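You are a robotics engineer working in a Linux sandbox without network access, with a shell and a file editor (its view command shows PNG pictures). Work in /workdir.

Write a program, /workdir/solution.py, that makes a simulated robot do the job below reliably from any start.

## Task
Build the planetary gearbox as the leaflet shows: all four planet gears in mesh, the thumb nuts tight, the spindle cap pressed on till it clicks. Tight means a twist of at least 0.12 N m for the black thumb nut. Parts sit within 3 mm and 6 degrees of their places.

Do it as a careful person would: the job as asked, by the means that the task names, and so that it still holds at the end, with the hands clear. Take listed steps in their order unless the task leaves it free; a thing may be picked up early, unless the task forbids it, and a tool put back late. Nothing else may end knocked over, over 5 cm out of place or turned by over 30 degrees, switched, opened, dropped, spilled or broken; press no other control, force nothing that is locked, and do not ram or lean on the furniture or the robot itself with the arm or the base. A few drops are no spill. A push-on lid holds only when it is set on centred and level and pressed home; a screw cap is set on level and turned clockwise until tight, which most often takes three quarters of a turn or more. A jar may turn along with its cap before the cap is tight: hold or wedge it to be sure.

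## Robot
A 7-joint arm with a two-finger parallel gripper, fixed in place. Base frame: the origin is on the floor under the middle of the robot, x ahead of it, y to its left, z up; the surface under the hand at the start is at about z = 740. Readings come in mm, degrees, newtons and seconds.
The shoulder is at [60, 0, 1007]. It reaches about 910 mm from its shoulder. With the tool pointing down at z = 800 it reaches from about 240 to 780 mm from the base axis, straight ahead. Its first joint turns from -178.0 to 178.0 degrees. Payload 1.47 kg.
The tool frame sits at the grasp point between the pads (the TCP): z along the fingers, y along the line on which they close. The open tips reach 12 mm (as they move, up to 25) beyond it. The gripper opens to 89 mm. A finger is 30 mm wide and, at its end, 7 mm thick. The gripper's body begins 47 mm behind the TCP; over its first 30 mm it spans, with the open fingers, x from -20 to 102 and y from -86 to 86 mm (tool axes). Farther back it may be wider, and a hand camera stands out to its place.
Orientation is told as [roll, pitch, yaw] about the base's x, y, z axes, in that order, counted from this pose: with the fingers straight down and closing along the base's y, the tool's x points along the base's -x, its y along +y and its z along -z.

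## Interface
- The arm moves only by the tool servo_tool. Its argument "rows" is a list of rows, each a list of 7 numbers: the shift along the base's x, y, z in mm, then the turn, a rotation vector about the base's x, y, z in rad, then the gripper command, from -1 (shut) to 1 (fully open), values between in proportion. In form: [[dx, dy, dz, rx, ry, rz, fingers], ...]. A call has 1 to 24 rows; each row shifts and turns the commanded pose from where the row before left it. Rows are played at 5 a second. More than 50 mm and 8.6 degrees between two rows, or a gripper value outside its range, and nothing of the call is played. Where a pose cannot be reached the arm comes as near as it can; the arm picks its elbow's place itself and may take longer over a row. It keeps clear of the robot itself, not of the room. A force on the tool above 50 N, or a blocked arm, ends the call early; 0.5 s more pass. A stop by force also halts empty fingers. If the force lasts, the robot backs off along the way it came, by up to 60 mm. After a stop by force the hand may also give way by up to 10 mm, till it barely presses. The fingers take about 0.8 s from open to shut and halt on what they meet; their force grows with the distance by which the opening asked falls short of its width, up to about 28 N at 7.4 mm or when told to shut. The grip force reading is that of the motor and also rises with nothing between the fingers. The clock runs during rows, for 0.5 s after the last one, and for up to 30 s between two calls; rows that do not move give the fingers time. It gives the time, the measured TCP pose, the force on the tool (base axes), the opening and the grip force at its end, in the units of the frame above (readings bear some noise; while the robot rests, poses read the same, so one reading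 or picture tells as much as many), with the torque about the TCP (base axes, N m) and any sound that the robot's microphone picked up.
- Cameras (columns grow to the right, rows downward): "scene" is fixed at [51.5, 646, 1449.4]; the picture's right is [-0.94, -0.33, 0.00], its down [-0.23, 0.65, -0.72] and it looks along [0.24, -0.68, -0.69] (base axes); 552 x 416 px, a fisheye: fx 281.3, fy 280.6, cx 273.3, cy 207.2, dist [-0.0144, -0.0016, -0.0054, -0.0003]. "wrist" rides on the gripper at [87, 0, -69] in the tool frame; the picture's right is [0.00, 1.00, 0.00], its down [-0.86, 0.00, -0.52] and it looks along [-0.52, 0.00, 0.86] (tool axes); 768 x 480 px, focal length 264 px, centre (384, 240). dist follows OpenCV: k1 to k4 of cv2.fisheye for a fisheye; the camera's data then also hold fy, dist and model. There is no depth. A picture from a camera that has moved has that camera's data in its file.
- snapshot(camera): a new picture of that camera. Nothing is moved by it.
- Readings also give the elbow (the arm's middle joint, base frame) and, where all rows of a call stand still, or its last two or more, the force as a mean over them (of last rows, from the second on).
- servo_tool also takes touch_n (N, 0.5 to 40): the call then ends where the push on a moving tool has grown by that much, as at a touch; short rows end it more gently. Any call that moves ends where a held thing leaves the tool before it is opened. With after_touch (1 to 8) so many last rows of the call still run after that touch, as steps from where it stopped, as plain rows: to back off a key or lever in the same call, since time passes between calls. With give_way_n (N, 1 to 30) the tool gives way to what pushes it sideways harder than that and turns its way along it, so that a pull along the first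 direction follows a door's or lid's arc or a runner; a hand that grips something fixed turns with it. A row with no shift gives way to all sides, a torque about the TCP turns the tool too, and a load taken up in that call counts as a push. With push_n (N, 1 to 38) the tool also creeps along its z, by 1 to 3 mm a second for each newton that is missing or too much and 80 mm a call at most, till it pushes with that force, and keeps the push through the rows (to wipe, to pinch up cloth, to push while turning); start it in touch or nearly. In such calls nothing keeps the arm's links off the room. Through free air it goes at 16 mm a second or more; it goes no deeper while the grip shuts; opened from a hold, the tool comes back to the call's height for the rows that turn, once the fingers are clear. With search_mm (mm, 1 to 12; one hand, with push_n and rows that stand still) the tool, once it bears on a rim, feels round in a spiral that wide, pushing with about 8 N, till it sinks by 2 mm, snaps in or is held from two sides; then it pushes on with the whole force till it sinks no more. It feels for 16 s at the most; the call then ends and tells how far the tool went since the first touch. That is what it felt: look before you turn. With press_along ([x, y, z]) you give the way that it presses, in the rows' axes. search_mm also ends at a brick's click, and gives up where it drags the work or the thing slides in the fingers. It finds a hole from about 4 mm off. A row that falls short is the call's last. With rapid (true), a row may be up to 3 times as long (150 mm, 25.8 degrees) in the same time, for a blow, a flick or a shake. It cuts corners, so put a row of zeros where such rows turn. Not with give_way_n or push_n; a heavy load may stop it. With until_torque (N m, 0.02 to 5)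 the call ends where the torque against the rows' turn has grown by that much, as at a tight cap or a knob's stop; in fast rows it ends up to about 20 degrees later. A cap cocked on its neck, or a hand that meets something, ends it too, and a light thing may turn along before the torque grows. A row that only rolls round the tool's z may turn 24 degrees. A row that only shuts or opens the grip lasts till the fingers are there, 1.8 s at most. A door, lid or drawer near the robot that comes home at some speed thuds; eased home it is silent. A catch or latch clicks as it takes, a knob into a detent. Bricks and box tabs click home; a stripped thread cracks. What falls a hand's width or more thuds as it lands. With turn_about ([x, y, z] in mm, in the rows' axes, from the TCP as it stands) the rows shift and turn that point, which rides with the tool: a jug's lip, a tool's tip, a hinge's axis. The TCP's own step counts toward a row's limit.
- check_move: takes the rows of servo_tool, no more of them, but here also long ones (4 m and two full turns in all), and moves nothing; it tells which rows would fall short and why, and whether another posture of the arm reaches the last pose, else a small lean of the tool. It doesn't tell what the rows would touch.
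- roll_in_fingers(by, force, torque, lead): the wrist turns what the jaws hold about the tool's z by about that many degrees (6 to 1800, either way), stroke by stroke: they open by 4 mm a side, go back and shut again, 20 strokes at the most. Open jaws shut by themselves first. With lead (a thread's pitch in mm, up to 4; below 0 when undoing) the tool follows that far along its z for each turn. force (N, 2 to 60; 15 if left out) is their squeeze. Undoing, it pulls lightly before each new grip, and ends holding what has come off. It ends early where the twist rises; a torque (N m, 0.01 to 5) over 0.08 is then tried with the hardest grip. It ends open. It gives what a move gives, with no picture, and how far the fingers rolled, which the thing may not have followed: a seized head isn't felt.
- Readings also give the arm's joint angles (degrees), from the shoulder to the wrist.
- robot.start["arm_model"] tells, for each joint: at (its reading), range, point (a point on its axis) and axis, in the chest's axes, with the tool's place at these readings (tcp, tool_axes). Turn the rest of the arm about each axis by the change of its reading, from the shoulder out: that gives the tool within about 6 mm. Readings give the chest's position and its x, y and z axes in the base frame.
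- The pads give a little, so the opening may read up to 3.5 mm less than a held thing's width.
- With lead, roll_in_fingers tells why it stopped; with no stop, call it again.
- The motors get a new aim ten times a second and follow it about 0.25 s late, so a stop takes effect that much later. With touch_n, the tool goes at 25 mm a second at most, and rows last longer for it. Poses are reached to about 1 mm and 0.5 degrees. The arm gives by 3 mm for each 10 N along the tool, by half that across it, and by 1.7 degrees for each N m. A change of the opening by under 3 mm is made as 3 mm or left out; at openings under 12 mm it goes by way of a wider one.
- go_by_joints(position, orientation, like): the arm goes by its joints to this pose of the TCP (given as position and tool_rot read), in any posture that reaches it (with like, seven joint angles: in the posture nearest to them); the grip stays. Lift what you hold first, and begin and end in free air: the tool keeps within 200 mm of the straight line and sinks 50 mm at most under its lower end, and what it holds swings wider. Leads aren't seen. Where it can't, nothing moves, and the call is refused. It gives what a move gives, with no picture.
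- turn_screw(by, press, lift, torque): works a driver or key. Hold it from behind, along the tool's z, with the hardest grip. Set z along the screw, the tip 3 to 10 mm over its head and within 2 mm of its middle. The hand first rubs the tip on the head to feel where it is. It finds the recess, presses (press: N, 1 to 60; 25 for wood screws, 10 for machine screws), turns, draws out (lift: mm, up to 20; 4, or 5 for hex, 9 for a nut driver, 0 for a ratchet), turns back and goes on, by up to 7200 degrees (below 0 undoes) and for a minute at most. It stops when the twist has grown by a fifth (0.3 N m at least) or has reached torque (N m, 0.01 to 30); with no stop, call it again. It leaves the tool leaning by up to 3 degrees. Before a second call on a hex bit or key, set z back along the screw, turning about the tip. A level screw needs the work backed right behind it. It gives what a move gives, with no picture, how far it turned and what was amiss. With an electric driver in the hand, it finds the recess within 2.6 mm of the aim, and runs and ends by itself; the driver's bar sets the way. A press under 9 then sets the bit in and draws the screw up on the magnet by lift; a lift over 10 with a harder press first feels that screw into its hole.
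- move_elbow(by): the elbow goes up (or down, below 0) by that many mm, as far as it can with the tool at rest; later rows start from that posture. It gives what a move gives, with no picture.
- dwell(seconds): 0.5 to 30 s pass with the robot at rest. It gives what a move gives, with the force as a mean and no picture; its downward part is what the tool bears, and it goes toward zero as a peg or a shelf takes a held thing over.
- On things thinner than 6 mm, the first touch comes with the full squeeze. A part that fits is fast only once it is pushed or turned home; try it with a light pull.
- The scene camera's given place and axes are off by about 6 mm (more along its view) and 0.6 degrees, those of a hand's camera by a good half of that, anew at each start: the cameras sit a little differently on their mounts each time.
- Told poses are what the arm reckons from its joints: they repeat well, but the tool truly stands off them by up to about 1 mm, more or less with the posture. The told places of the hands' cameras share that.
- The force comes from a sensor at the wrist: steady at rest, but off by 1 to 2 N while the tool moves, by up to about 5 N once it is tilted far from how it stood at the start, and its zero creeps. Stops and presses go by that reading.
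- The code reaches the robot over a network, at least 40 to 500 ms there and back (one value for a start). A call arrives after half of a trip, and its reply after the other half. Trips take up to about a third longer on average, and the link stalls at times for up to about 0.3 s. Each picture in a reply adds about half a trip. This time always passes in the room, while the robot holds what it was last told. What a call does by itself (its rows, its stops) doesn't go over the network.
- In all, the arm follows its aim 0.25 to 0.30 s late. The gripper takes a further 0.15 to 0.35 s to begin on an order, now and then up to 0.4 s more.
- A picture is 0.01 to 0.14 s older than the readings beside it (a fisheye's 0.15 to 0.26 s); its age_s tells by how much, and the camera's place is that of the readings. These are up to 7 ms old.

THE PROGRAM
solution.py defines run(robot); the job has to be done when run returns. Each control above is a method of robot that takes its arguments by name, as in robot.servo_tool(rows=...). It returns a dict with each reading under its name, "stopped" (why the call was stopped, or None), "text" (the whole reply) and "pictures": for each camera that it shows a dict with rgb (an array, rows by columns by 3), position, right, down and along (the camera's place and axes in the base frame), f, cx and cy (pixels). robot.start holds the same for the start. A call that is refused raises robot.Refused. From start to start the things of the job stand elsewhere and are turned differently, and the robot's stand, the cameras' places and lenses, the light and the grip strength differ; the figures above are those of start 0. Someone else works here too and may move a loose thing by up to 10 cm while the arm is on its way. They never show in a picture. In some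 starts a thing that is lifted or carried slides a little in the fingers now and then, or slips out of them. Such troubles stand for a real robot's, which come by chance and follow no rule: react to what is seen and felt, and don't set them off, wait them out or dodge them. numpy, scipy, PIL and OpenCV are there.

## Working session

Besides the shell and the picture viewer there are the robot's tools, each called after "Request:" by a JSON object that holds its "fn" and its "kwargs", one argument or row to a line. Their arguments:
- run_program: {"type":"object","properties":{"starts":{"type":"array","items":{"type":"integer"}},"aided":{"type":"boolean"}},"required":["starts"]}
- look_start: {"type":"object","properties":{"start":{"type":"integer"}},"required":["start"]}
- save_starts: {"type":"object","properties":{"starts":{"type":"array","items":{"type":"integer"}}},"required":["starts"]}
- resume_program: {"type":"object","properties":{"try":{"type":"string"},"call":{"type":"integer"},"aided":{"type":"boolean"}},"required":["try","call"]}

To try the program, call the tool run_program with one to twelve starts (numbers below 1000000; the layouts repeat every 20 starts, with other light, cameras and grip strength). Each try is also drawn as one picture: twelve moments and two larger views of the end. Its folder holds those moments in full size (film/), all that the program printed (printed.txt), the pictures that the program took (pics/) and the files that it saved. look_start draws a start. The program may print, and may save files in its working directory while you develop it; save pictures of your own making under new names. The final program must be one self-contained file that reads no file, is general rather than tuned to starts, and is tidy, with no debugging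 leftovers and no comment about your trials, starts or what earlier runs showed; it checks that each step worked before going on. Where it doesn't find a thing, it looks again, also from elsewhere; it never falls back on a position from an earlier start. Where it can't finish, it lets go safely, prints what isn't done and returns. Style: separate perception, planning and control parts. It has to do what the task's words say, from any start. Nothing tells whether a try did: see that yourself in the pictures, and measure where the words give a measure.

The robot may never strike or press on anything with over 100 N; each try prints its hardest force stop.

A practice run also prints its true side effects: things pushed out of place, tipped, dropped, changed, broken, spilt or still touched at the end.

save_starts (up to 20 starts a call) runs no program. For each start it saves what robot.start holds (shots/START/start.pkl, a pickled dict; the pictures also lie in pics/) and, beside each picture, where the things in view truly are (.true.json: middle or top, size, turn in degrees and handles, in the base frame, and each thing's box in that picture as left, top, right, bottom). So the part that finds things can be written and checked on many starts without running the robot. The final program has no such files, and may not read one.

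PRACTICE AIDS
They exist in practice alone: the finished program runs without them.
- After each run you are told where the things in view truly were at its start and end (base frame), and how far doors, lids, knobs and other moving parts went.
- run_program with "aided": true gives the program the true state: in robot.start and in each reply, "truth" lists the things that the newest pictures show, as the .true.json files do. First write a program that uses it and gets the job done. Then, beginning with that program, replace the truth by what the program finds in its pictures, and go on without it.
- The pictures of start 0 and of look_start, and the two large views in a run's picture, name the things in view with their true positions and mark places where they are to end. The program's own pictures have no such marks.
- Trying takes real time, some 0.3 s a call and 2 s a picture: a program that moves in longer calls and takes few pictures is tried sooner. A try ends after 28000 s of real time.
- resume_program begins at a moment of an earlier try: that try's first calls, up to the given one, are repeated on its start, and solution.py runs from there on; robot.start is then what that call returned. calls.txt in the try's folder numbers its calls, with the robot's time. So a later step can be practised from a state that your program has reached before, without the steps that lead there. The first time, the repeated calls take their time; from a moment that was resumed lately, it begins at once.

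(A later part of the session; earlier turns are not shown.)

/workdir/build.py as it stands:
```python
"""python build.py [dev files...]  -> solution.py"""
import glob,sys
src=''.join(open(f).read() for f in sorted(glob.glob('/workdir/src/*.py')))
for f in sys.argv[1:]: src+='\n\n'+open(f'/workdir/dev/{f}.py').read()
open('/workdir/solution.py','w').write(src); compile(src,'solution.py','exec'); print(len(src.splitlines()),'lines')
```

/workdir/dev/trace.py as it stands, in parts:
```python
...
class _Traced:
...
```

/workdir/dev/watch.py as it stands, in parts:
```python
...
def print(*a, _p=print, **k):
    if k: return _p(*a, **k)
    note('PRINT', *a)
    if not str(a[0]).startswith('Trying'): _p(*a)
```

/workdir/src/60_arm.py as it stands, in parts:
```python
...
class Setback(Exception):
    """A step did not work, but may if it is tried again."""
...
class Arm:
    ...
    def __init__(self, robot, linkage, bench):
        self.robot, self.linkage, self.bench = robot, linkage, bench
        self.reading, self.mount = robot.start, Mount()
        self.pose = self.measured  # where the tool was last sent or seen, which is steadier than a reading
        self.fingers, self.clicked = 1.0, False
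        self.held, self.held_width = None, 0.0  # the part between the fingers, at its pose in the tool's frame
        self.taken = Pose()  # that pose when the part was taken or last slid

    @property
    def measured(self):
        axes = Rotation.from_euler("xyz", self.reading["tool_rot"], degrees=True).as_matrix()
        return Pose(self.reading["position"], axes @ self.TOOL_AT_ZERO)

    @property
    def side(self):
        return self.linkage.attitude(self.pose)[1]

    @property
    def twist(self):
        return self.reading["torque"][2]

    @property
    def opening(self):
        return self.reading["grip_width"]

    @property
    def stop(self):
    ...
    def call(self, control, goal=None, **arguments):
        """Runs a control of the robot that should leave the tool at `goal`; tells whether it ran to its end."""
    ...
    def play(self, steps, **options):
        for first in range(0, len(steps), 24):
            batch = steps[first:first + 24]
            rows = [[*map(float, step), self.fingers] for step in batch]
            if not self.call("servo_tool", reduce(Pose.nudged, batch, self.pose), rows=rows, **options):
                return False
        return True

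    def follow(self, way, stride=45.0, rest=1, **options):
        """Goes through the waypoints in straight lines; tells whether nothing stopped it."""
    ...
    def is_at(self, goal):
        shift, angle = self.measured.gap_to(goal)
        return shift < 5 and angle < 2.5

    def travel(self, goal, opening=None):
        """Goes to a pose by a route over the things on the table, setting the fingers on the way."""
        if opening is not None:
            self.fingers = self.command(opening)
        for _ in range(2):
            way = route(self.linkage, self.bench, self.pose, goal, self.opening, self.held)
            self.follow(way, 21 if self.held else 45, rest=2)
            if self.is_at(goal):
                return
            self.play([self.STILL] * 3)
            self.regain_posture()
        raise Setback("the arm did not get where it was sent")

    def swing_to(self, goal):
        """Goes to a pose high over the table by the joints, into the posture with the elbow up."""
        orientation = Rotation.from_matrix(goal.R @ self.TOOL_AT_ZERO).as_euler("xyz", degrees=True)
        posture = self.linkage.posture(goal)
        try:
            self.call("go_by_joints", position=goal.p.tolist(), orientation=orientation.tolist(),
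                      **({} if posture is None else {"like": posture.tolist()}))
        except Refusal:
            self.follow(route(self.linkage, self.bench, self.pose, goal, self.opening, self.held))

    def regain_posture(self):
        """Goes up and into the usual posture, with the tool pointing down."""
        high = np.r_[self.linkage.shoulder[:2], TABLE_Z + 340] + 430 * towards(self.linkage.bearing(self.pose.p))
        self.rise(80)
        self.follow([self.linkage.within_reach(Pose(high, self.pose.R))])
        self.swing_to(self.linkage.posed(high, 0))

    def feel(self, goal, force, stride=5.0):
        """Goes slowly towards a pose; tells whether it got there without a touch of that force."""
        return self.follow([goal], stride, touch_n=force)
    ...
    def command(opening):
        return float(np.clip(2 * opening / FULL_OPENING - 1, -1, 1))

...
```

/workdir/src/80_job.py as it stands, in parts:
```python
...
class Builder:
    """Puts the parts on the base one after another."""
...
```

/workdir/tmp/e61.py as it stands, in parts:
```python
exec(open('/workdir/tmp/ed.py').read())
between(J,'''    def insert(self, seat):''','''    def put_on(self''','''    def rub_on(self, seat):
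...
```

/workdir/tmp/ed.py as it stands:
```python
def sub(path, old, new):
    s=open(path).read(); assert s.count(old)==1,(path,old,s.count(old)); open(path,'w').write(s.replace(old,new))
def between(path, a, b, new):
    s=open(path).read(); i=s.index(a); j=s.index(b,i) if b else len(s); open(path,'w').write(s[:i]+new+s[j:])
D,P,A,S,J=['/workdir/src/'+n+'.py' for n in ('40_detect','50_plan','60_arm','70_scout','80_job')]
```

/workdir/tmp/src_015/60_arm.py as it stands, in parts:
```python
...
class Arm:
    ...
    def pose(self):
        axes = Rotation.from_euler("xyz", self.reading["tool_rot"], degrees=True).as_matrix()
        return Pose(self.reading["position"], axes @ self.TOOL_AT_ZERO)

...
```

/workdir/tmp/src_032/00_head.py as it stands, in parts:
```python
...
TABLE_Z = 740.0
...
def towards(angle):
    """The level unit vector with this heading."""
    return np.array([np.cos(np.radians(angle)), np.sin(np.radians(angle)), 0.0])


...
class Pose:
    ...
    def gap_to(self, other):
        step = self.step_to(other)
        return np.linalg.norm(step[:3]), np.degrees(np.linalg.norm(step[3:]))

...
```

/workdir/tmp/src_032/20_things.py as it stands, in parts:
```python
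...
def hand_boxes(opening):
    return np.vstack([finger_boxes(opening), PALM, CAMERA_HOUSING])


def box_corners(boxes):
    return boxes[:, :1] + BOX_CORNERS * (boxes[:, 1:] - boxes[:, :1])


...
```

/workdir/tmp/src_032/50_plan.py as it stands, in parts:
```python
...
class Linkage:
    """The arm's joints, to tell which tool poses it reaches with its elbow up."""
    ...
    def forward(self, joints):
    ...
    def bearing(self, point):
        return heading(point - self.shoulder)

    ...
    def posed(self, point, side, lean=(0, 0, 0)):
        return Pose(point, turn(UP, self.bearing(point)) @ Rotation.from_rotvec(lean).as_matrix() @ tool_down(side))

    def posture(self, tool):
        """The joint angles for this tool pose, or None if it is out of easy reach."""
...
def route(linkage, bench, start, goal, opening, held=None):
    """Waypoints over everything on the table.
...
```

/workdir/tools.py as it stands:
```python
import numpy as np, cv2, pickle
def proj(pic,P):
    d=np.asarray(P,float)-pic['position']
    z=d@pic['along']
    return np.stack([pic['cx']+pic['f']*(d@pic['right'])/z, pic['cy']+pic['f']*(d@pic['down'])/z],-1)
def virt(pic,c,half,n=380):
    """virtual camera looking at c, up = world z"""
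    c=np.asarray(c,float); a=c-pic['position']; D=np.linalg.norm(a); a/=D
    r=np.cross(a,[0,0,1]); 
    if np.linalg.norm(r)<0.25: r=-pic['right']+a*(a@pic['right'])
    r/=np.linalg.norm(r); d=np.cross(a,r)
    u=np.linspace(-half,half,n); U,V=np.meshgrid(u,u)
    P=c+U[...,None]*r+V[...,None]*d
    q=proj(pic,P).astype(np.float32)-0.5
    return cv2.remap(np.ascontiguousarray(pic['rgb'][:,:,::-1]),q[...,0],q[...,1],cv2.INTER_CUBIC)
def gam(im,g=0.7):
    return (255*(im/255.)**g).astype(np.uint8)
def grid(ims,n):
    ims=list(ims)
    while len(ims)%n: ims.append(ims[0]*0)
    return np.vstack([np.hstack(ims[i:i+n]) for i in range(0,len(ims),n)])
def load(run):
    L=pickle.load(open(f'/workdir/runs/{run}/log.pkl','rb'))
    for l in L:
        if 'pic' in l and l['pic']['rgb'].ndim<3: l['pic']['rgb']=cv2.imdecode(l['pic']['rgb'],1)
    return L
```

```bash
cd /workdir; grep -n "== choose\|SETBACK\|== find \|>> \|thud\|== check_held" runs/035_start187/log.txt | awk -F: '$1>250' | sed -E 's/ q \[[^]]*\]//' | cut -c1-220 | tail -60
```

```text
253:[268s #149] == choose (planet) -> (<planet p[312.79 159.92 749.45] yaw3.6 tilt0.4 s0.72>, <grip w14 c0.2 lean0 p[-2.6 -1.5 40.1]>, True)  cpu2.3
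263:[280s #156] == check_held  -> True p[ 2.7 -0.2 40. ] axis[-0.6  0.1] yaw30.3 s0.52 cpu0.0
267:[286s #158] == check_held  -> True p[ 2.7 -0.1 40. ] axis[-0.2 -0. ] yaw30.3 s0.59 cpu0.1
278:[295s #163] == choose (planet) -> (<planet p[347.12 274.74 747.51] yaw24.0 tilt31.6 s0.69>, <grip w14 c0.0 lean0 p[ 0.   0.  40.1]>, True)  cpu1.6
289:[311s #171] == check_held  -> True p[-0.1 -0.1 40.1] axis[-0.3 -0.2] yaw15.7 s0.61 cpu0.1
294:[320s #174] == check_held  -> True p[ 0.1 -0.1 40.2] axis[-0.8 -0.2] yaw15.7 s0.57 cpu0.0
305:[328s #179] == choose (planet) -> (<planet p[ 307.92 -224.59  759.96] yaw11.3 tilt125.5 s0.69>, <grip w28 c1.0 lean95 p[18.3 -4.7  5.3]>, False)  cpu1.0
316:[347s #187] == check_held  -> True p[-7.   0.2 18.4] axis[57.  -1.3] yaw69.5 s0.64 cpu0.0
317:[347s #187] >> set_down ()
318:[347s #187] >> release (p[470.11 214.08 777.42] yaw-103.7 tilt124.7)
325:[366s #193] !! SETBACK the robot refused a move (it found no way there; nothing moved)
332:[376s #199] !! SETBACK the robot refused a move (it found no way there; nothing moved)
334:[378s #200] !! SETBACK the arm did not get where it was sent
337:[380s #201] >> set_down ()
338:[380s #201] >> release (p[470.11 214.08 777.42] yaw-103.7 tilt124.7)
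344:[388s #206] !! SETBACK the robot refused a move (it found no way there; nothing moved)
351:[398s #212] !! SETBACK the robot refused a move (it found no way there; nothing moved)
353:[401s #213] !! SETBACK the arm did not get where it was sent
356:[402s #214] >> set_down ()
357:[402s #214] >> release (p[470.11 214.08 777.42] yaw-103.7 tilt124.7)
363:[410s #219] !! SETBACK the robot refused a move (it found no way there; nothing moved)
370:[421s #225] !! SETBACK the robot refused a move (it found no way there; nothing moved)
372:[423s #226] !! SETBACK the arm did not get where it was sent
375:[424s #227] >> set_down ()
376:[424s #227] >> release (p[470.11 214.08 777.42] yaw-103.7 tilt124.7)
382:[432s #232] !! SETBACK the robot refused a move (it found no way there; nothing moved)
389:[442s #238] !! SETBACK the robot refused a move (it found no way there; nothing moved)
391:[445s #239] !! SETBACK the arm did not get where it was sent
394:[446s #240] >> set_down ()
395:[446s #240] >> release (p[470.11 214.08 777.42] yaw-103.7 tilt124.7)
401:[458s #245] !! SETBACK the robot refused a move (it found no way there; nothing moved)
408:[468s #251] !! SETBACK the robot refused a move (it found no way there; nothing moved)
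410:[470s #252] !! SETBACK the arm did not get where it was sent
413:[471s #253] >> set_down ()
414:[471s #253] >> release (p[470.11 214.08 777.42] yaw-103.7 tilt124.7)
420:[479s #258] !! SETBACK the robot refused a move (it found no way there; nothing moved)
427:[490s #264] !! SETBACK the robot refused a move (it found no way there; nothing moved)
429:[492s #265] !! SETBACK the arm did not get where it was sent
432:[494s #266] >> set_down ()
433:[494s #266] >> release (p[470.11 214.08 777.42] yaw-103.7 tilt124.7)
439:[502s #271] !! SETBACK the robot refused a move (it found no way there; nothing moved)
446:[512s #277] !! SETBACK the robot refused a move (it found no way there; nothing moved)
448:[514s #278] !! SETBACK the arm did not get where it was sent
451:[516s #279] >> set_down ()
452:[516s #279] >> release (p[470.11 214.08 777.42] yaw-103.7 tilt124.7)
453:[518s #280]    servo_tool {'n': 24, 'd': [34.3, 7.0, -280.0]} -> [451.0, 210.8, 945.9] [-0.1, 7.4, -108.8] F [0.2, -0.1, -0.5] T [0.03, 0.04, 0.0] w 0.0 19.4 {'heard': 'thud', 'stopped in row 9': 'the held thing left
454:[518s #280] !! SETBACK the planet slipped out of the fingers
```

```bash
cd /workdir; sed -n 305,336p runs/035_start187/log.txt | cut -c1-330; sed -n 451,470p runs/035_start187/log.txt | cut -c1-300; ls runs/035_start187; sed -n 186,202p runs/035_start187/calls.txt | cut -c1-200
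```

```text
[328s #179] == choose (planet) -> (<planet p[ 307.92 -224.59  759.96] yaw11.3 tilt125.5 s0.69>, <grip w28 c1.0 lean95 p[18.3 -4.7  5.3]>, False)  cpu1.0
[335s #180]    servo_tool {'n': 24, 'd': [-72.2, -75.3, -24.7]} -> [310.6, -170.9, 840.6] [0.1, -0.5, 69.2] F [0.4, 0.3, -0.2] T [-0.04, 0.06, 0.0] w 36.0 0.1 q [-36, -20, 2, 160, 2, 40, 75]   
[341s #181]    servo_tool {'n': 24, 'd': [-48.1, -50.2, -16.5]} -> [262.3, -220.7, 824.7] [0.1, -30.5, -3.1] F [0.15, 0.0, -0.4] T [-0.05, -0.04, -0.01] w 36.0 0.0 q [-30, -29, -28, 175, 41, 17, 87]   
[341s #182]   snap 67
[341s #182] == seen planet [-1.  -0.  -0.6] [-0.2 -0.7  0.3] s0.67
[342s #183]    servo_tool {'n': 3, 'd': [16.5, -2.5, -31.7]} -> [278.6, -223.6, 793.0] [-0.4, -31.5, -2.8] F [-0.2, 0.3, -0.6] T [-0.05, -0.11, -0.01] w 36.0 0.0 q [4, -22, -56, 170, 67, 5, 64]   
[344s #184]    servo_tool {'touch_n': 5, 'n': 6, 'd': [12.9, -0.7, -21.4]} -> [291.6, -224.1, 771.7] [-0.4, -31.5, -2.8] F [-0.1, -0.3, -0.6] T [0.02, -0.09, 0.03] w 36.0 0.1 q [36, -28, -84, 160, 98, -4, 31]   
[346s #185]    servo_tool {'n': 2, 'd': [0.0, 0.0, 0.0]} -> [291.6, -224.0, 771.6] [-0.4, -31.5, -2.8] F [-0.05, -0.15, -0.74] T [0.02, -0.11, 0.03] w 26.8 25.2 q [36, -28, -84, 160, 98, -4, 31]   
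[347s #186]    servo_tool {'n': 3, 'd': [0.0, 0.0, 32.6]} -> [291.4, -223.7, 804.3] [-0.3, -31.5, -2.8] F [0.2, 0.5, -1.1] T [-0.08, -0.09, -0.04] w 26.8 24.9 q [34, -48, -78, 156, 107, -26, 18]   
[347s #187]   snap 68
[347s #187] == fit_held  -> (<planet p[-7.05  0.25 18.35] yaw13.7 tilt84.7 s0.64>, True)  cpu0.0
[347s #187] == check_held  -> True p[-7.   0.2 18.4] axis[57.  -1.3] yaw69.5 s0.64 cpu0.0
[347s #187] >> set_down ()
[347s #187] >> release (p[470.11 214.08 777.42] yaw-103.7 tilt124.7)
[353s #188]    servo_tool {'n': 24, 'd': [76.8, 130.0, 45.0]} -> [367.8, -95.1, 848.8] [-0.2, 0.1, 79.1] F [0.2, 0.2, -0.4] T [-0.03, 0.03, 0.0] w 26.8 24.8 q [96, -58, -85, 134, 118, -72, -32]   
[359s #189]    servo_tool {'n': 24, 'd': [95.3, 278.7, -44.0]} -> [462.9, 184.1, 805.2] [-0.1, 0.2, -121.7] F [0.0, 0.1, -0.3] T [0.0, 0.0, 0.0] w 26.8 24.7 q [156, -76, -94, 105, 103, -83, -158]   
[361s #190]    servo_tool {'n': 13, 'd': [6.6, 29.2, -15.6]} -> [469.4, 212.7, 804.1] [-1.0, 35.6, -107.0] F [0.3, -0.1, -0.8] T [0.09, -0.01, 0.02] w 26.8 25.0 q [132, -90, -83, 125, 91, -60, -175] {'out of reach, approached as far as the arm can': 'row 8 (row 8: joint 7 at its end (1 is at the shoulder); short by 1.0 mm and 6.
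[362s #191]    servo_tool {'n': 3, 'd': [0.0, 0.0, 0.0]} -> [469.6, 212.6, 804.0] [-1.0, 35.5, -107.1] F [0.37, -0.19, -0.9] T [0.08, 0.0, 0.03] w 26.8 25.5 q [132, -90, -83, 125, 91, -60, -175]   
[364s #192]    servo_tool {'n': 6, 'd': [0.0, 0.0, 80.0]} -> [469.3, 212.3, 883.8] [-1.1, 35.5, -107.1] F [0.4, -0.2, -1.0] T [0.1, 0.0, 0.03] w 26.8 24.9 q [135, -87, -73, 122, 100, -68, -175]   
[366s #193]    servo_tool {'n': 6, 'd': [-27.9, -14.5, 195.9]} -> [441.6, 197.3, 1079.9] [-1.0, 35.6, -107.0] F [0.3, -0.4, -0.6] T [0.1, 0.0, 0.02] w 26.8 24.7 q [140, -73, -53, 105, 118, -84, -175]   
[366s #193] !! SETBACK the robot refused a move (it found no way there; nothing moved)
[368s #194]    servo_tool {'n': 13, 'd': [-0.0, -0.0, 0.0]} -> [440.4, 198.4, 1078.0] [-0.5, 21.2, -107.3] F [0.4, 0.0, -0.7] T [0.04, 0.02, 0.01] w 26.8 24.9 q [150, -66, -59, 94, 118, -95, -175] {'out of reach, approached as far as the arm can': 'row 3 (row 3: joint 6, 7 at its end (1 is at the shoulder); short by 2.0 mm and 7
[369s #195]    servo_tool {'n': 24, 'd': [29.7, 15.7, -272.9]} -> [439.0, 198.4, 1078.2] [-0.4, 20.7, -107.2] F [0.3, 0.0, -0.6] T [0.03, 0.01, 0.0] w 26.8 24.7 q [150, -66, -59, 94, 118, -95, -175] {'out of reach, approached as far as the arm can': 'row 1 (row 1: joint 6, 7 at its end (1 is at the shoulder); short by 1.0 mm and
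[372s #196]    servo_tool {'n': 9, 'd': [0.0, 0.0, -15.7]} -> [438.6, 198.7, 1062.2] [-3.3, 62.1, -109.4] F [0.56, -0.57, -0.76] T [0.09, -0.04, 0.07] w 26.8 25.4 q [125, -94, -48, 126, 111, -63, -175]   
[373s #197]    servo_tool {'n': 3, 'd': [0.0, 0.0, 0.0]} -> [438.6, 198.7, 1062.3] [-3.3, 62.1, -109.3] F [0.48, -0.59, -0.51] T [0.11, -0.01, 0.14] w 26.8 24.7 q [125, -94, -48, 126, 111, -63, -175]   
[375s #198]    servo_tool {'n': 6, 'd': [0.0, 0.0, 80.0]} -> [438.6, 199.2, 1142.5] [-3.2, 62.1, -109.3] F [0.6, 0.1, -1.1] T [0.11, -0.05, 0.07] w 26.8 25.0 q [131, -84, -41, 114, 116, -68, -174]   
[376s #199]    servo_tool {'n': 3, 'd': [1.9, 1.0, -62.5]} -> [440.3, 199.6, 1080.2] [-3.3, 62.1, -109.3] F [0.6, -0.3, -1.4] T [0.18, -0.05, 0.1] w 26.8 25.4 q [127, -92, -46, 124, 112, -64, -174]   
[376s #199] !! SETBACK the robot refused a move (it found no way there; nothing moved)
[378s #200]    servo_tool {'n': 17, 'd': [0.0, 0.0, 0.0]} -> [439.8, 200.3, 1079.6] [-0.6, 20.1, -107.5] F [0.3, -0.3, -0.4] T [0.05, 0.03, 0.01] w 26.8 24.5 q [150, -64, -61, 93, 119, -95, -176] {'out of reach, approached as far as the arm can': 'row 7 (row 7: joint 6, 7 at its end (1 is at the shoulder); short by 1.0 mm and 7.
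[378s #200] !! SETBACK the arm did not get where it was sent
[378s #200] PRINT Trying again: the arm did not get where it was sent.
[380s #201]    servo_tool {'n': 2, 'd': [0.0, 0.0, 5.0]} -> [439.0, 200.1, 1083.4] [-0.6, 20.2, -107.6] F [0.4, 0.1, -0.7] T [0.02, 0.03, 0.01] w 26.8 24.8 q [151, -64, -60, 92, 120, -95, -176]   
[516s #279] >> set_down ()
[516s #279] >> release (p[470.11 214.08 777.42] yaw-103.7 tilt124.7)
[518s #280]    servo_tool {'n': 24, 'd': [34.3, 7.0, -280.0]} -> [451.0, 210.8, 945.9] [-0.1, 7.4, -108.8] F [0.2, -0.1, -0.5] T [0.03, 0.04, 0.0] w 0.0 19.4 q [155, -64, -81, 100, 116, -86, -174] {'heard': 'thud', 'stopped in row 9': 'the held thing left the tool; the commanded pose is now the meas
[518s #280] !! SETBACK the planet slipped out of the fingers
[518s #280] PRINT Trying again: the planet slipped out of the fingers.
[518s #280] PRINT Stopped: the planet slipped out of the fingers. Not fitted: planet, bracket, nut, nut, nut, crank, cap.
[519s #281]    servo_tool {'n': 2, 'd': [0.0, 0.0, 5.0]} -> [451.4, 210.3, 951.1] [-0.1, 7.5, -108.9] F [0.1, 0.1, -0.9] T [0.01, 0.01, 0.0] w 0.0 19.3 q [155, -64, -81, 99, 117, -87, -174]   
[521s #282]    servo_tool {'n': 8, 'd': [0.0, 0.0, 130.0]} -> [449.4, 211.2, 1015.0] [-0.1, 7.5, -108.9] F [0.3, 0.1, -0.2] T [0.0, 0.04, -0.01] w 0.0 19.6 q [158, -61, -76, 90, 119, -95, -176] {'out of reach, approached as far as the arm can': 'row 4 (row 4: joint 6, 7 at its end (1 is at the shoul
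calls.txt
film
film.png
log.pkl
log.txt
pics
printed.txt
solution.py
186 347.4 s servo_tool
187 347.6 s snapshot
188 353.3 s servo_tool
189 358.9 s servo_tool
190 361.2 s servo_tool
191 362.5 s servo_tool
192 364.5 s servo_tool
193 366.4 s servo_tool
194 368.0 s servo_tool
195 369.0 s servo_tool
196 371.5 s servo_tool
197 372.9 s servo_tool
198 374.8 s servo_tool
199 376.1 s servo_tool
200 378.5 s servo_tool
201 379.6 s servo_tool
202 380.6 s servo_tool
```

```bash
cd /workdir; python - <<'E'
import re,glob,numpy as np,pickle
for r in sorted(sum([glob.glob(f'runs/{x}_start*') for x in ('024','025','028','031','032','035')],[])):
    Q=[];short=0;ref=0
    try: L=open(r+'/log.txt')
    except: continue
    for l in L:
        m=re.search(r' q \[([^\]]*)\]',l)
        if m: Q.append(list(map(float,m[1].split(','))))
        short+='out of reach' in l; ref+='refused a move' in l and 'SETBACK' in l
    Q=np.array(Q)
    if Q[:,5].min()<20 or Q[:,3].max()>160 or short or ref or np.abs(Q[:,4]).max()>80: print(r[5:],'q6min',Q[:,5].min(),'q4max',Q[:,3].max(),'|q5|',np.abs(Q[:,4]).max(),'|q7|',np.abs(Q[:,6]).max(),'short',short,'ref',ref)
s=pickle.load(open(sorted(glob.glob('shots/*/start.pkl'))[0],'rb')); print(s['arm_model']['range'])
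E
cat dev/lib.py | head -40; cat dev/trace.py
```

```text
024_start120 q6min 6.0 q4max 155.0 |q5| 65.0 |q7| 147.0 short 0 ref 0
024_start121 q6min -4.0 q4max 132.0 |q5| 92.0 |q7| 147.0 short 0 ref 0
024_start123 q6min 0.0 q4max 163.0 |q5| 102.0 |q7| 163.0 short 0 ref 0
024_start127 q6min 11.0 q4max 171.0 |q5| 94.0 |q7| 165.0 short 0 ref 0
024_start128 q6min -19.0 q4max 167.0 |q5| 60.0 |q7| 147.0 short 0 ref 0
024_start129 q6min 41.0 q4max 179.0 |q5| 64.0 |q7| 103.0 short 1 ref 0
024_start130 q6min -62.0 q4max 154.0 |q5| 104.0 |q7| 148.0 short 0 ref 0
024_start131 q6min -17.0 q4max 155.0 |q5| 58.0 |q7| 110.0 short 0 ref 0
025_start132 q6min 27.0 q4max 163.0 |q5| 23.0 |q7| 147.0 short 0 ref 0
025_start133 q6min 16.0 q4max 156.0 |q5| 62.0 |q7| 159.0 short 0 ref 0
025_start134 q6min -4.0 q4max 168.0 |q5| 32.0 |q7| 147.0 short 0 ref 0
025_start135 q6min -37.0 q4max 173.0 |q5| 106.0 |q7| 176.0 short 0 ref 0
025_start139 q6min 12.0 q4max 152.0 |q5| 139.0 |q7| 156.0 short 0 ref 0
025_start140 q6min 6.0 q4max 155.0 |q5| 66.0 |q7| 148.0 short 0 ref 0
025_start141 q6min 5.0 q4max 132.0 |q5| 101.0 |q7| 150.0 short 0 ref 0
025_start143 q6min -12.0 q4max 162.0 |q5| 61.0 |q7| 158.0 short 0 ref 0
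028_start147 q6min 12.0 q4max 171.0 |q5| 92.0 |q7| 167.0 short 0 ref 0
028_start148 q6min 13.0 q4max 166.0 |q5| 108.0 |q7| 164.0 short 0 ref 0
028_start149 q6min -71.0 q4max 169.0 |q5| 88.0 |q7| 147.0 short 0 ref 0
028_start150 q6min -62.0 q4max 154.0 |q5| 80.0 |q7| 151.0 short 0 ref 0
028_start151 q6min 7.0 q4max 137.0 |q5| 57.0 |q7| 147.0 short 0 ref 0
028_start152 q6min -1.0 q4max 176.0 |q5| 24.0 |q7| 146.0 short 0 ref 0
028_start153 q6min 16.0 q4max 155.0 |q5| 63.0 |q7| 160.0 short 0 ref 0
028_start154 q6min 8.0 q4max 180.0 |q5| 83.0 |q7| 146.0 short 0 ref 0
028_start155 q6min -21.0 q4max 172.0 |q5| 103.0 |q7| 154.0 short 0 ref 0
031_start147 q6min 1.0 q4max 176.0 |q5| 86.0 |q7| 152.0 short 0 ref 0
031_start148 q6min -15.0 q4max 166.0 |q5| 60.0 |q7| 146.0 short 0 ref 0
031_start155 q6min -4.0 q4max 172.0 |q5| 103.0 |q7| 158.0 short 0 ref 0
031_start159 q6min 13.0 q4max 153.0 |q5| 141.0 |q7| 155.0 short 0 ref 0
031_start160 q6min 7.0 q4max 155.0 |q5| 67.0 |q7| 148.0 short 0 ref 0
031_start161 q6min 3.0 q4max 131.0 |q5| 94.0 |q7| 148.0 short 0 ref 0
031_start163 q6min -27.0 q4max 168.0 |q5| 113.0 |q7| 150.0 short 0 ref 0
032_start167 q6min 12.0 q4max 171.0 |q5| 87.0 |q7| 146.0 short 0 ref 0
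032_start168 q6min -12.0 q4max 166.0 |q5| 62.0 |q7| 147.0 short 0 ref 0
032_start169 q6min 20.0 q4max 169.0 |q5| 85.0 |q7| 149.0 short 0 ref 0
032_start170 q6min -63.0 q4max 154.0 |q5| 79.0 |q7| 151.0 short 0 ref 0
032_start171 q6min 11.0 q4max 138.0 |q5| 53.0 |q7| 144.0 short 0 ref 0
032_start172 q6min 1.0 q4max 175.0 |q5| 51.0 |q7| 152.0 short 0 ref 0
032_start173 q6min 14.0 q4max 156.0 |q5| 55.0 |q7| 149.0 short 0 ref 0
032_start174 q6min 14.0 q4max 165.0 |q5| 86.0 |q7| 146.0 short 0 ref 0
032_start175 q6min -68.0 q4max 172.0 |q5| 95.0 |q7| 160.0 short 0 ref 0
035_start179 q6min -44.0 q4max 152.0 |q5| 70.0 |q7| 146.0 short 0 ref 0
035_start180 q6min 6.0 q4max 154.0 |q5| 60.0 |q7| 148.0 short 0 ref 0
035_start181 q6min 13.0 q4max 132.0 |q5| 101.0 |q7| 149.0 short 0 ref 0
035_start183 q6min -26.0 q4max 167.0 |q5| 51.0 |q7| 144.0 short 0 ref 0
035_start187 q6min -95.0 q4max 175.0 |q5| 125.0 |q7| 176.0 short 29 ref 14
035_start188 q6min 13.0 q4max 166.0 |q5| 110.0 |q7| 161.0 short 0 ref 0
[[-175.0, 175.0], [-116.0, 118.0], [-175.0, 175.0], [-3.0, 181.0], [-175.0, 175.0], [-95.0, 178.0], [-175.0, 175.0]]
import sys,glob,time,json; sys.path.insert(0,'/workdir')
from tools import *
for _f in sorted(glob.glob('/workdir/src/*.py')): exec(compile(open(_f).read(),_f,'exec'))
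np.set_printoptions(precision=2,suppress=True,linewidth=170)
KIND={'gearbox base':'base','thrust bearing':'bearing','planet carrier':'carrier','ring gear':'ring','sun gear':'sun','planet gear':'planet','top bracket':'bracket','black thumb nut':'nut','gearbox crank':'crank','spindle cap':'cap'}
def true_thing(t):
    k=KIND[t['name']]; s=SHAPES[k]; R=turn(UP,t['yaw']); c=(s.low+s.high)/2
    return Thing(k,Pose(np.array(t['centre'])-R@c,R))
def views_of(L):
    m=Mount()
    for l in L:
        if 'pic' in l: m.learn(Pose(*l['pose']),camera_pose(l['pic']))
    return [View(l['pic'],m,l.get('width',89)) for l in L if 'pic' in l]
def overlay(view,things,n=380,others=(),zoom=1.25,focus=None):
    U=[]
    for t in things:
        P=t.pose(list(t.shape.edges(t.pose.inverse()(view.camera.p)))[0]); k=view.shows(P)
        for o in [*things,*others]: k&=~o.hides(P,view.camera.p)
        U.append(view.pixels(P[k]))
    uv=np.vstack([view.pixels(t.pose(t.shape.corners)) for t in (focus or things)]); lo=uv.min(0); hi=uv.max(0); c=(lo+hi)/2; h=(hi-lo).max()/2*zoom; sc=n/2/h
    A=np.array([[sc,0,n/2-sc*c[0]],[0,sc,n/2-sc*c[1]]])
    im=gam(cv2.warpAffine(view.rgb[:,:,::-1],A,(n,n),flags=cv2.INTER_CUBIC))
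    for u in np.vstack(U)@A[:,:2].T+A[:,2]: cv2.circle(im,tuple((u*16).astype(int)),10,(255,255,0),-1,cv2.LINE_AA,4)
    return im
def label(im,s): cv2.putText(im,s,(3,14),0,0.45,(0,0,0),3); cv2.putText(im,s,(3,14),0,0.45,(255,255,255),1); return im
S9=[0,1,2,6,7,8,10,13,15,16,17,19]
def data(s,run='009'):
    """log, calibrated views, truth dicts"""
    L=load(f'{run}_start{s}'); V=views_of(L); th={}
    for l in L:
        for t in l['truth']: th[(t['name'],tuple(t['centre']))]=t
    T=list(th.values()); b=true_thing([t for t in T if t['name']=='gearbox base'][0])
    W=V[3:6]+sorted(V[6:],key=lambda v:np.linalg.norm(v.tool.p-b.middle))[:3]
    r=fit(V[3:6],b,STANDING,calibrate=True); r=fit(W,r,STANDING,calibrate=True,prior=b.pose); r=fit(W,r,STANDING,calibrate=True,rounds=NEAR_FIT,prior=b.pose)
    if 'V' in sys.argv[0]: print(s,round(r.support,2),b.pose.step_to(r.pose)[:3],V[0].mount.error.p,np.degrees(turn_vector(V[0].mount.error.R)),[int(np.linalg.norm((v.tool.p-b.middle)[:2])) for v in W])
    return L,V,T
def poly(t): return Pose.level(t['centre'],t['yaw'])(np.c_[rectangle(*t['size'][:2]),np.zeros(4)])[:,:2]
import re
def run_data(run):
    """log entries, calibrated views, tint, log text"""
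# ---- dev instrumentation ----
import pickle as _pk, time as _tm, traceback as _tb
np.set_printoptions(precision=2, suppress=True, linewidth=200)
_LOG = open('log.txt', 'w'); _PICS = []; _STATE = {'n': 0, 't': 0.0}
def note(*a):
    print(f"[{_STATE['t']:.0f}s #{_STATE['n']}]", *[round(float(x), 2) if isinstance(x, (float, np.floating)) else x for x in a], file=_LOG, flush=True)
def _ps(p): return f"p{np.round(p.p,2)} yaw{p.yaw:.1f} tilt{p.tilt:.1f}"
Thing.__repr__ = lambda s: f"<{s.kind} {_ps(s.pose)} s{s.support:.2f}>"
class _Traced:
    def __init__(s, robot):
        s._r = robot; s.start = robot.start; s.Refused = robot.Refused; s.truth = robot.start.get('truth')
    def __getattr__(s, name):
        def call(**kw):
            r = getattr(s._r, name)(**kw); _STATE['n'] += 1
            if 'time' in r: _STATE['t'] = r['time']
            if r.get('truth'): s.truth = r['truth']
            opts = {k: (np.round(v, 2).tolist() if isinstance(v, (list, float)) else v) for k, v in kw.items() if k != 'rows'}
            if 'rows' in kw: opts['n'] = len(kw['rows']); opts['d'] = np.round(np.sum(kw['rows'], 0)[:3], 1).tolist()
            if name == 'snapshot':
                pic = dict(r['pictures'][kw['camera']]); pic['rgb'] = cv2.imencode('.png', pic['rgb'])[1]
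                _PICS.append(dict(pic=pic, pose=_STATE.get('pose'), width=_STATE.get('w'), truth=r.get('truth'), n=_STATE['n']))
                note('  snap', len(_PICS) - 1)
            elif 'position' in r:
                _STATE['pose'] = (np.array(r['position']), Rotation.from_euler('xyz', r['tool_rot'], degrees=True).as_matrix() @ np.diag([-1., 1, -1])); _STATE['w'] = r['grip_width']
                extra = [l for l in r['text'].splitlines() if l.split(':')[0].strip() not in r and 'joints allow' not in l and not l.startswith('truth')]
                note('  ', name, opts, '->', r['position'], r['tool_rot'], 'F', r.get('mean force') or r['ft_force'], 'T', r['torque'], 'w', r['grip_width'], r['grip_force'], 'q', np.round(r['joint angles']).astype(int).tolist(),
                     {k: v for k, v in r.items() if k not in ('stopped', 'text', 'time', 'position', 'tool_rot', 'ft_force', 'mean force', 'torque', 'grip_width', 'grip_force', 'joint angles', 'elbow', 'pictures', 'truth', 'chest position', 'chest axes') and 'joints allow' not in k} or '', str(r['stopped'] or '')[:110], ' | '.join(extra)[:400])
            else: note('  ', name, r['text'][:300])
            return r
        return call
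_run = run
def run(robot):
    try: _run(_Traced(robot))
    except Exception:
        note(_tb.format_exc()); print('CRASH', _tb.format_exc()[-200:])
    finally: _pk.dump(_PICS, open('log.pkl', 'wb'))
```

```bash
cd /workdir; python - <<'E'
import re,glob,numpy as np
for r in ['024_start130','025_start135','028_start149','032_start175','035_start179','031_start163','031_start159']:
    rows=[]
    for l in open('runs/'+r+'/log.txt'):
        m=re.search(r'#(\d+)\].* -> \[([^\]]*)\] \[([^\]]*)\].* w (\S+).* q \[([^\]]*)\]',l)
        if m: rows.append((m[1],m[2],m[3],m[4],list(map(int,m[5].split(',')))))
    bad=[i for i,x in enumerate(rows) if x[4][5]<-10 or abs(x[4][4])>100]
    idx=sorted({j for i in bad for j in (i-1,i,i+1,i+2)})
    print(r,len(bad))
    for i in idx[:16]: print('  ',*rows[i])
E
```

```text
024_start130 6
   190 297.7, 452.9, 805.0 0.1, 0.0, -131.9 26.9 [37, 23, 26, 118, -15, 42, 25]
   191 253.2, 466.0, 789.6 0.8, 55.0, -103.9 26.9 [68, 36, -7, 149, -16, -60, 3]
   192 253.4, 466.0, 777.3 0.8, 55.0, -103.9 26.9 [67, 38, -7, 148, -15, -62, 3]
   193 253.4, 465.9, 777.3 0.8, 55.0, -103.9 35.5 [67, 38, -7, 148, -15, -62, 3]
   194 246.7, 441.9, 798.7 0.8, 55.0, -103.9 35.5 [67, 32, -8, 154, -16, -62, 2]
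   195 248.2, 459.8, 930.7 -0.3, -0.2, -112.0 88.8 [4, 19, 70, 114, -20, 61, 14]
   197 196.6, 477.5, 849.9 0.3, 0.3, -112.2 88.8 [17, 27, 61, 119, -31, 51, 28]
   224 251.4, 470.4, 791.2 0.2, 29.8, -114.9 27.2 [37, 21, 22, 131, -97, 3, 87]
   225 251.3, 470.8, 778.2 0.2, 29.8, -114.9 27.2 [37, 24, 22, 129, -104, 4, 93]
   226 251.2, 470.8, 778.2 0.2, 29.8, -114.9 36.0 [37, 24, 22, 129, -104, 4, 93]
   227 244.9, 457.2, 809.0 0.2, 29.8, -114.8 36.0 [36, 16, 22, 136, -90, 1, 80]
   228 246.7, 457.5, 929.5 0.1, 0.1, -112.6 88.3 [13, 12, 58, 115, -12, 59, 9]
025_start135 7
   148 114.3, 442.5, 804.9 0.1, -19.1, -52.0 27.6 [68, 21, 22, 118, -23, 59, -24]
   150 147.6, 465.1, 788.9 -2.4, 64.7, -63.4 27.6 [-2, 46, 64, 139, 105, 22, -175]
   151 147.8, 465.6, 776.7 -2.2, 64.8, -63.3 27.6 [3, 43, 58, 138, 106, 27, -176]
   152 147.8, 465.6, 776.8 -2.4, 64.3, -63.4 36.5 [3, 42, 58, 138, 106, 26, -175]
   153 160.7, 441.2, 794.9 -2.4, 64.3, -63.4 36.5 [-4, 37, 62, 143, 100, 29, -169]
   154 133.8, 456.5, 930.0 0.1, -0.1, -99.3 88.8 [35, 1, 46, 122, -1, 57, 1]
   391 658.8, -27.7, 801.3 0.0, -6.1, 134.4 24.5 [5, 40, -11, 89, 13, 58, 34]
   393 573.1, 66.0, 791.0 0.0, 44.3, 175.4 24.5 [53, 34, -44, 147, -7, -35, 35]
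   394 574.6, 66.6, 779.1 -0.1, 44.4, 175.4 24.5 [52, 37, -42, 146, -6, -36, 36]
   395 573.7, 66.4, 778.4 0.5, 44.7, 175.8 33.6 [52, 37, -42, 146, -6, -37, 36]
   396 553.0, 68.5, 804.7 0.5, 44.7, 175.8 33.6 [59, 30, -47, 152, -3, -34, 32]
   397 556.6, 62.8, 929.8 -0.1, 0.0, -172.6 88.8 [22, 8, -16, 114, 3, 58, -2]
   399 549.6, 116.9, 849.9 -0.1, 0.0, -172.6 88.8 [25, 15, -12, 119, 4, 47, 3]
028_start149 4
   470 291.9, -435.0, 843.4 0.4, 0.9, -163.5 14.8 [-43, 14, -20, 122, 8, 44, -85]
   472 133.7, -504.8, 798.4 0.0, 60.2, 99.4 14.8 [-120, 48, 40, 148, 6, -68, -32]
   473 133.8, -504.3, 785.9 0.0, 60.2, 99.5 14.8 [-119, 50, 38, 147, 5, -69, -32]
   474 133.6, -504.4, 785.0 0.0, 60.2, 99.5 23.7 [-119, 51, 38, 147, 5, -70, -32]
   475 129.1, -479.0, 805.6 0.1, 60.2, 99.5 23.7 [-122, 46, 40, 154, 6, -71, -31]
   476 103.4, -493.9, 930.3 0.3, 0.1, 94.9 88.4 [-45, 9, -42, 115, 7, 58, -5]
   478 157.6, -486.4, 849.8 -0.2, 0.0, 94.7 88.4 [-44, 17, -37, 120, 14, 47, -4]
032_start175 4
   391 655.3, -22.7, 802.7 -0.2, 9.8, 136.3 24.6 [0, 31, -1, 105, -10, 37, 51]
   393 568.4, 65.7, 789.1 -0.6, 59.9, -177.8 24.6 [46, 48, -37, 148, 0, -66, 31]
   394 568.8, 65.3, 776.4 -0.6, 59.9, -177.8 24.6 [45, 51, -35, 146, 1, -67, 32]
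   395 568.8, 65.3, 776.3 -0.6, 59.9, -177.8 33.5 [45, 51, -35, 146, 1, -67, 32]
   396 542.5, 63.8, 796.2 -0.6, 59.9, -177.8 33.5 [47, 46, -37, 153, 1, -68, 30]
   397 556.2, 62.4, 930.8 -0.2, 0.2, -173.2 88.9 [-3, 8, 11, 114, -2, 58, 1]
   399 562.2, 8.0, 850.5 -0.1, -0.1, -172.7 88.9 [-7, 15, 8, 119, -3, 47, -5]
035_start179 5
   407 798.4, -23.2, 802.7 0.2, 7.0, 134.9 24.5 [1, 68, -5, 38, 0, 68, 45]
   409 609.4, 103.6, 801.0 -0.1, 49.4, -164.6 24.5 [4, 31, 4, 140, -8, -41, -1]
   410 610.0, 103.9, 790.4 -0.1, 49.3, -164.6 24.5 [4, 33, 4, 140, -8, -42, -1]
   411 609.7, 103.9, 777.6 -0.1, 49.4, -164.6 24.5 [4, 36, 4, 139, -8, -44, -2]
   412 609.7, 103.7, 777.5 0.6, 49.5, -164.1 33.1 [4, 36, 3, 139, -7, -44, -2]
   413 587.8, 97.3, 802.3 0.6, 49.5, -164.1 33.1 [4, 29, 3, 145, -8, -44, -2]
   414 593.7, 101.5, 929.7 -0.2, -0.1, -169.3 88.9 [-9, 17, 22, 103, -7, 61, 5]
   416 582.6, 154.9, 849.9 0.1, -0.2, -169.3 88.9 [-6, 24, 25, 108, -13, 51, 14]
031_start163 10
   167 261.2, 522.3, 807.4 -0.3, -19.7, -115.7 27.7 [41, 51, 40, 78, -27, 82, 20]
   169 245.4, 515.5, 788.8 0.6, 59.8, -149.7 27.1 [68, 28, 16, 128, -112, 53, 149]
   170 246.0, 515.3, 775.1 0.6, 59.8, -149.7 27.1 [68, 30, 16, 127, -113, 54, 150]
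   171 245.9, 515.4, 775.2 0.6, 59.8, -150.2 36.0 [69, 30, 16, 127, -112, 55, 150]
   172 222.6, 503.1, 795.3 0.6, 59.8, -150.2 36.0 [70, 25, 18, 131, -108, 55, 149]
   173 253.3, 502.0, 930.4 0.2, -0.1, -111.0 88.4 [31, 20, 43, 104, -15, 62, 10]
   175 297.3, 478.5, 849.8 -0.1, -0.1, -110.4 88.4 [28, 25, 39, 111, -20, 51, 8]
   206 444.7, 409.2, 864.7 0.1, -0.4, -66.6 20.8 [10, 31, 44, 102, -26, 57, -50]
   208 398.3, 191.9, 832.6 0.4, 31.7, -154.4 23.8 [23, -7, 15, 168, 24, -14, -12]
   209 398.5, 192.3, 832.6 0.4, 31.7, -154.4 23.8 [23, -7, 15, 168, 24, -14, -12]
   211 416.3, 200.2, 801.1 0.3, 32.2, -154.4 23.8 [24, 6, 12, 164, 18, -23, -8]
   212 428.3, 205.8, 780.7 0.3, 32.2, -154.4 23.8 [24, 13, 12, 161, 16, -27, -8]
   213 428.2, 205.7, 780.8 0.3, 32.2, -154.4 13.9 [24, 13, 12, 161, 17, -27, -8]
   214 428.2, 206.1, 802.1 0.3, 32.2, -154.4 13.9 [24, 7, 11, 162, 19, -22, -10]
   216 442.6, 371.5, 864.4 0.4, -0.3, -141.5 13.9 [68, 21, -26, 110, 11, 52, -2]
   218 441.9, 372.2, 825.5 0.4, -0.3, -141.5 13.9 [68, 25, -26, 112, 14, 47, -4]
031_start159 5
   391 799.7, -23.2, 802.4 0.2, 6.9, 136.4 24.4 [-8, 71, 26, 36, -30, 72, 52]
   393 612.3, 104.8, 803.3 0.2, 42.2, 177.8 24.4 [-14, 25, 23, 123, -123, 16, 125]
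   394 612.0, 105.3, 791.8 0.3, 49.1, 177.6 24.4 [-16, 27, 28, 126, -139, 26, 140]
   395 612.1, 105.4, 779.3 0.3, 49.1, 177.6 24.4 [-16, 29, 28, 125, -141, 27, 141]
   396 612.1, 105.4, 779.3 0.3, 49.1, 177.6 33.5 [-16, 29, 28, 125, -141, 27, 141]
   397 589.3, 106.6, 803.5 0.3, 49.0, 177.6 33.5 [-17, 22, 29, 130, -139, 26, 142]
   398 594.5, 101.1, 930.1 0.1, 0.1, -169.5 88.8 [-32, 23, 49, 102, -19, 63, 13]
   400 584.4, 153.6, 849.7 0.0, -0.2, -169.4 88.8 [-24, 31, 46, 107, -27, 54, 24]
```

```bash
cd /workdir; cat > tmp/t62.py <<'E'
exec(open('/workdir/dev/lib.py').read().split('S9=')[0])
import pickle
s=pickle.load(open(sorted(glob.glob('shots/*/start.pkl'))[0],'rb')); L=Linkage(s)
for q in ([140,-73,-53,105,118,-84,-175],[150,-66,-59,94,118,-95,-175],[127,-92,-46,124,112,-64,-174],[25,-10,0,110,170,-80,-175],[25,-10,0,110,-170,-80,100],[-90,-73,53,105,-118,-84,175]):
    q=np.array(q,float); T=L.forward(q)[0]
    high=np.r_[L.shoulder[:2],TABLE_Z+340]+430*towards(L.bearing(T.p))
    g=L.posture(L.posed(high,0)); print(q,T.p,g)
    prev=T
    for j in np.linspace(q,g,7)[1:]:
        T,pts,_=L.forward(j); c=T(box_corners(hand_boxes(30)).reshape(-1,3))
        print('   ',j.round(),T.p.round(),'low',c[:,2].min().round(),'elbow',pts[3].round(),'step',np.round(prev.gap_to(T))); prev=T
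E
python tmp/t62.py
```

```text
[ 140.  -73.  -53.  105.  118.  -84. -175.] [ 439.11  195.84 1074.79] [ 27.32  -9.47   0.   108.62  -0.    80.85   0.  ]
    [ 121.  -62.  -44.  106.   98.  -57. -146.] [ 549.  155. 1253.] low 1221.0 elbow [ 217. -188. 1176.] step [213.  51.]
    [ 102.  -52.  -35.  106.   79.  -29. -117.] [ 530.  132. 1458.] low 1343.0 elbow [ 134. -193. 1222.] step [207.  33.]
    [ 84. -41. -26. 107.  59.  -2. -87.] [ 439.  216. 1548.] low 1401.0 elbow [  66. -160. 1258.] step [153.  20.]
    [ 65. -31. -18. 107.  39.  26. -58.] [ 403.  333. 1457.] low 1400.0 elbow [  29. -103. 1285.] step [153.  29.]
    [ 46. -20.  -9. 108.  20.  53. -29.] [ 433.  338. 1254.] low 1225.0 elbow [  30.  -43. 1300.] step [205.  44.]
    [ 27.  -9.   0. 109.  -0.  81.   0.] [ 442.  197. 1080.] low 1055.0 elbow [  63.    2. 1305.] step [224.  54.]
[ 150.  -66.  -59.   94.  118.  -95. -175.] [ 441.7   196.88 1078.46] [ 27.29  -9.47   0.   108.62  -0.    80.85   0.  ]
    [ 130.  -57.  -49.   96.   98.  -66. -146.] [ 562.  163. 1242.] low 1217.0 elbow [ 234. -149. 1197.] step [205.  56.]
    [ 109.  -47.  -39.   99.   79.  -36. -117.] [ 557.  133. 1457.] low 1356.0 elbow [ 153. -166. 1236.] step [218.  38.]
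    [ 89. -38. -30. 101.  59.  -7. -87.] [ 462.  210. 1568.] low 1414.0 elbow [  83. -144. 1267.] step [165.  23.]
    [ 68. -28. -20. 104.  39.  22. -58.] [ 415.  336. 1483.] low 1420.0 elbow [  41.  -95. 1288.] step [159.  29.]
    [ 48. -19. -10. 106.  20.  52. -29.] [ 441.  346. 1268.] low 1239.0 elbow [  36.  -40. 1301.] step [217.  45.]
    [ 27.  -9.   0. 109.  -0.  81.   0.] [ 442.  197. 1080.] low 1055.0 elbow [  63.    2. 1305.] step [240.  56.]
[ 127.  -92.  -46.  124.  112.  -64. -174.] [ 437.89  200.99 1084.3 ] [ 28.01  -9.47   0.   108.62  -0.    80.85   0.  ]
    [ 111.  -78.  -38.  121.   93.  -40. -145.] [ 523.  128. 1278.] low 1214.0 elbow [ 188. -249. 1107.] step [224.  39.]
    [  94.  -64.  -31.  119.   75.  -16. -116.] [ 474.  110. 1462.] low 1311.0 elbow [ 104. -243. 1174.] step [191.  23.]
    [ 78. -51. -23. 116.  56.   8. -87.] [ 389.  203. 1522.] low 1380.0 elbow [  38. -196. 1230.] step [140.  17.]
    [ 61. -37. -15. 114.  37.  33. -58.] [ 372.  316. 1424.] low 1375.0 elbow [   6. -126. 1272.] step [151.  30.]
    [ 45. -23.  -8. 111.  19.  57. -29.] [ 414.  322. 1239.] low 1209.0 elbow [  17.  -53. 1297.] step [190.  43.]
    [ 28.  -9.   0. 109.  -0.  81.   0.] [ 440.  202. 1080.] low 1055.0 elbow [  63.    2. 1305.] step [201.  51.]
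[  25.  -10.    0.  110.  170.  -80. -175.] [ 329.06   76.43 1078.66] [ 15.87  -9.47   0.   108.62  -0.    80.85   0.  ]
    [  23.  -10.    0.  110.  142.  -53. -146.] [ 492.   23. 1120.] low 1085.0 elbow [  61.    0. 1305.] step [176.  41.]
    [  22.  -10.    0.  110.  113.  -26. -117.] [ 608.   45. 1222.] low 1188.0 elbow [  62.    1. 1305.] step [157.  32.]
    [ 20. -10.   0. 109.  85.   0. -87.] [ 646.  139. 1289.] low 1241.0 elbow [  62.    1. 1305.] step [122.  25.]
    [ 19. -10.   0. 109.  57.  27. -58.] [ 615.  230. 1259.] low 1233.0 elbow [  63.    1. 1305.] step [101.  26.]
    [ 17. -10.   0. 109.  28.  54. -29.] [ 549.  230. 1158.] low 1125.0 elbow [  63.    1. 1305.] step [121.  32.]
    [ 16.  -9.   0. 109.  -0.  81.   0.] [ 474.  118. 1080.] low 1055.0 elbow [  63.    1. 1305.] step [156.  42.]
[  25.  -10.    0.  110. -170.  -80.  100.] [ 291.46  157.07 1078.68] [ 34.17  -9.47   0.   108.62  -0.    80.85   0.  ]
    [  27.  -10.    0.  110. -142.  -53.   83.] [ 355.  316. 1120.] low 1085.0 elbow [  61.    0. 1305.] step [176.  37.]
    [  28.  -10.    0.  110. -113.  -26.   67.] [ 447.  391. 1222.] low 1183.0 elbow [  62.    1. 1305.] step [157.  32.]
    [ 30. -10.   0. 109. -85.   0.  50.] [ 543.  359. 1289.] low 1239.0 elbow [  62.    1. 1305.] step [122.  28.]
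    [ 31. -10.   0. 109. -57.  27.  33.] [ 593.  278. 1259.] low 1227.0 elbow [  62.    1. 1305.] step [101.  28.]
    [ 33. -10.   0. 109. -28.  54.  17.] [ 550.  227. 1158.] low 1123.0 elbow [  63.    2. 1305.] step [121.  32.]
    [ 34.  -9.   0. 109.  -0.  81.   0.] [ 416.  241. 1080.] low 1055.0 elbow [  63.    2. 1305.] step [156.  38.]
[ -90.  -73.   53.  105. -118.  -84.  175.] [ 453.75  164.67 1074.71] [ 22.7   -9.47   0.   108.62  -0.    80.85   0.  ]
    [-71. -62.  44. 106. -98. -57. 146.] [ 493.  276. 1253.] low 1221.0 elbow [  17.  241. 1176.] step [214.  51.]
    [-52. -52.  35. 106. -79. -29. 117.] [ 463.  275. 1458.] low 1343.0 elbow [ -40.  180. 1222.] step [207.  33.]
    [-34. -41.  26. 107. -59.  -2.  88.] [ 469.  152. 1548.] low 1401.0 elbow [ -58.  107. 1258.] step [153.  20.]
    [-15. -31.  18. 107. -39.  26.  58.] [ 536.   49. 1457.] low 1400.0 elbow [ -39.   43. 1285.] step [153.  29.]
    [  4. -20.   9. 108. -20.  53.  29.] [ 559.   69. 1254.] low 1225.0 elbow [   8.    4. 1300.] step [205.  44.]
    [ 23.  -9.   0. 109.  -0.  81.   0.] [ 457.  166. 1080.] low 1055.0 elbow [  63.    1. 1305.] step [224.  54.]
```

```bash
cd /workdir; cat > tmp/e63.py <<'E'
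exec(open('/workdir/tmp/ed.py').read())
between(A,'''    def travel(self''','''    def regain_posture''','''    def travel(self, goal, opening=None):
        """Goes to a pose by a route over the things on the table, setting the fingers on the way."""
        if opening is not None:
            self.fingers = self.command(opening)
        for attempt in range(2):
            way = route(self.linkage, self.bench, self.pose, goal, self.opening, self.held)
            self.follow(way, 21 if self.held else 45, rest=2)
            if self.is_at(goal) and (attempt or not self.is_flipped):
                return
            self.play([self.STILL] * 3)
            self.regain_posture()
        raise Setback("the arm did not get where it was sent")

    def go_by_joints(self, goal, posture):
        """Goes to a pose in the posture nearest to these joint angles; tells whether the robot found a way."""
        orientation = Rotation.from_matrix(goal.R @ self.TOOL_AT_ZERO).as_euler("xyz", degrees=True)
        try:
            self.call("go_by_joints", position=goal.p.tolist(), orientation=orientation.tolist(), like=posture.tolist())
        except Refusal:
            return False
        return True

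    def swing_to(self, goal):
        """Goes to a pose high over the table, into the posture with the elbow up; a wide swing is made in stages."""
        posture = self.linkage.posture(goal)
        if posture is not None:
            stages = [(self.linkage.forward(joints)[0], joints) for joints in np.linspace(self.joints, posture, 7)[1:]]
            if self.go_by_joints(goal, posture) or all(self.go_by_joints(*stage) for stage in stages):
                return
        self.follow(route(self.linkage, self.bench, self.pose, goal, self.opening, self.held))

''')
sub(A,'''    @property
    def twist(self):''','''    @property
    def joints(self):
        return np.array(self.reading["joint angles"])

    @property
    def is_flipped(self):
        """Whether the wrist is bent the wrong way, in which the tool cannot turn as far as the plans count on."""
        return self.pose.tilt > 165 and self.joints[5] < 0

    @property
    def twist(self):''')
E
python tmp/e63.py; cat > dev/flip.py <<'E'
def run(robot):
    robot=_Traced(robot)
    b=Builder(robot); arm=b.arm; L=b.linkage
    def show(t): print(t,np.round(arm.joints).astype(int).tolist(),np.round(arm.pose.p),arm.is_flipped)
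    arm.swing_to(L.posed(np.r_[440,197,1080.],0)); show('start')
    for q in ([140,-73,-53,105,118,-84,-170],[25,-10,0,110,-165,-80,100],[-90,-73,53,105,-118,-84,170],[150,-66,-59,94,118,-92,-172]):
        ok=[arm.go_by_joints(L.forward(j)[0],j) for j in np.linspace(arm.joints,q,8)[1:]]
        show(f'flipped {ok.count(False)}')
        n=_STATE['n']
        try: arm.travel(L.posed(np.r_[450,150,1060.],20))
        except Setback as e: print(e)
        show(f"back {_STATE['n']-n}")
E
python build.py watch trace flip
```

```text
2326 lines
```

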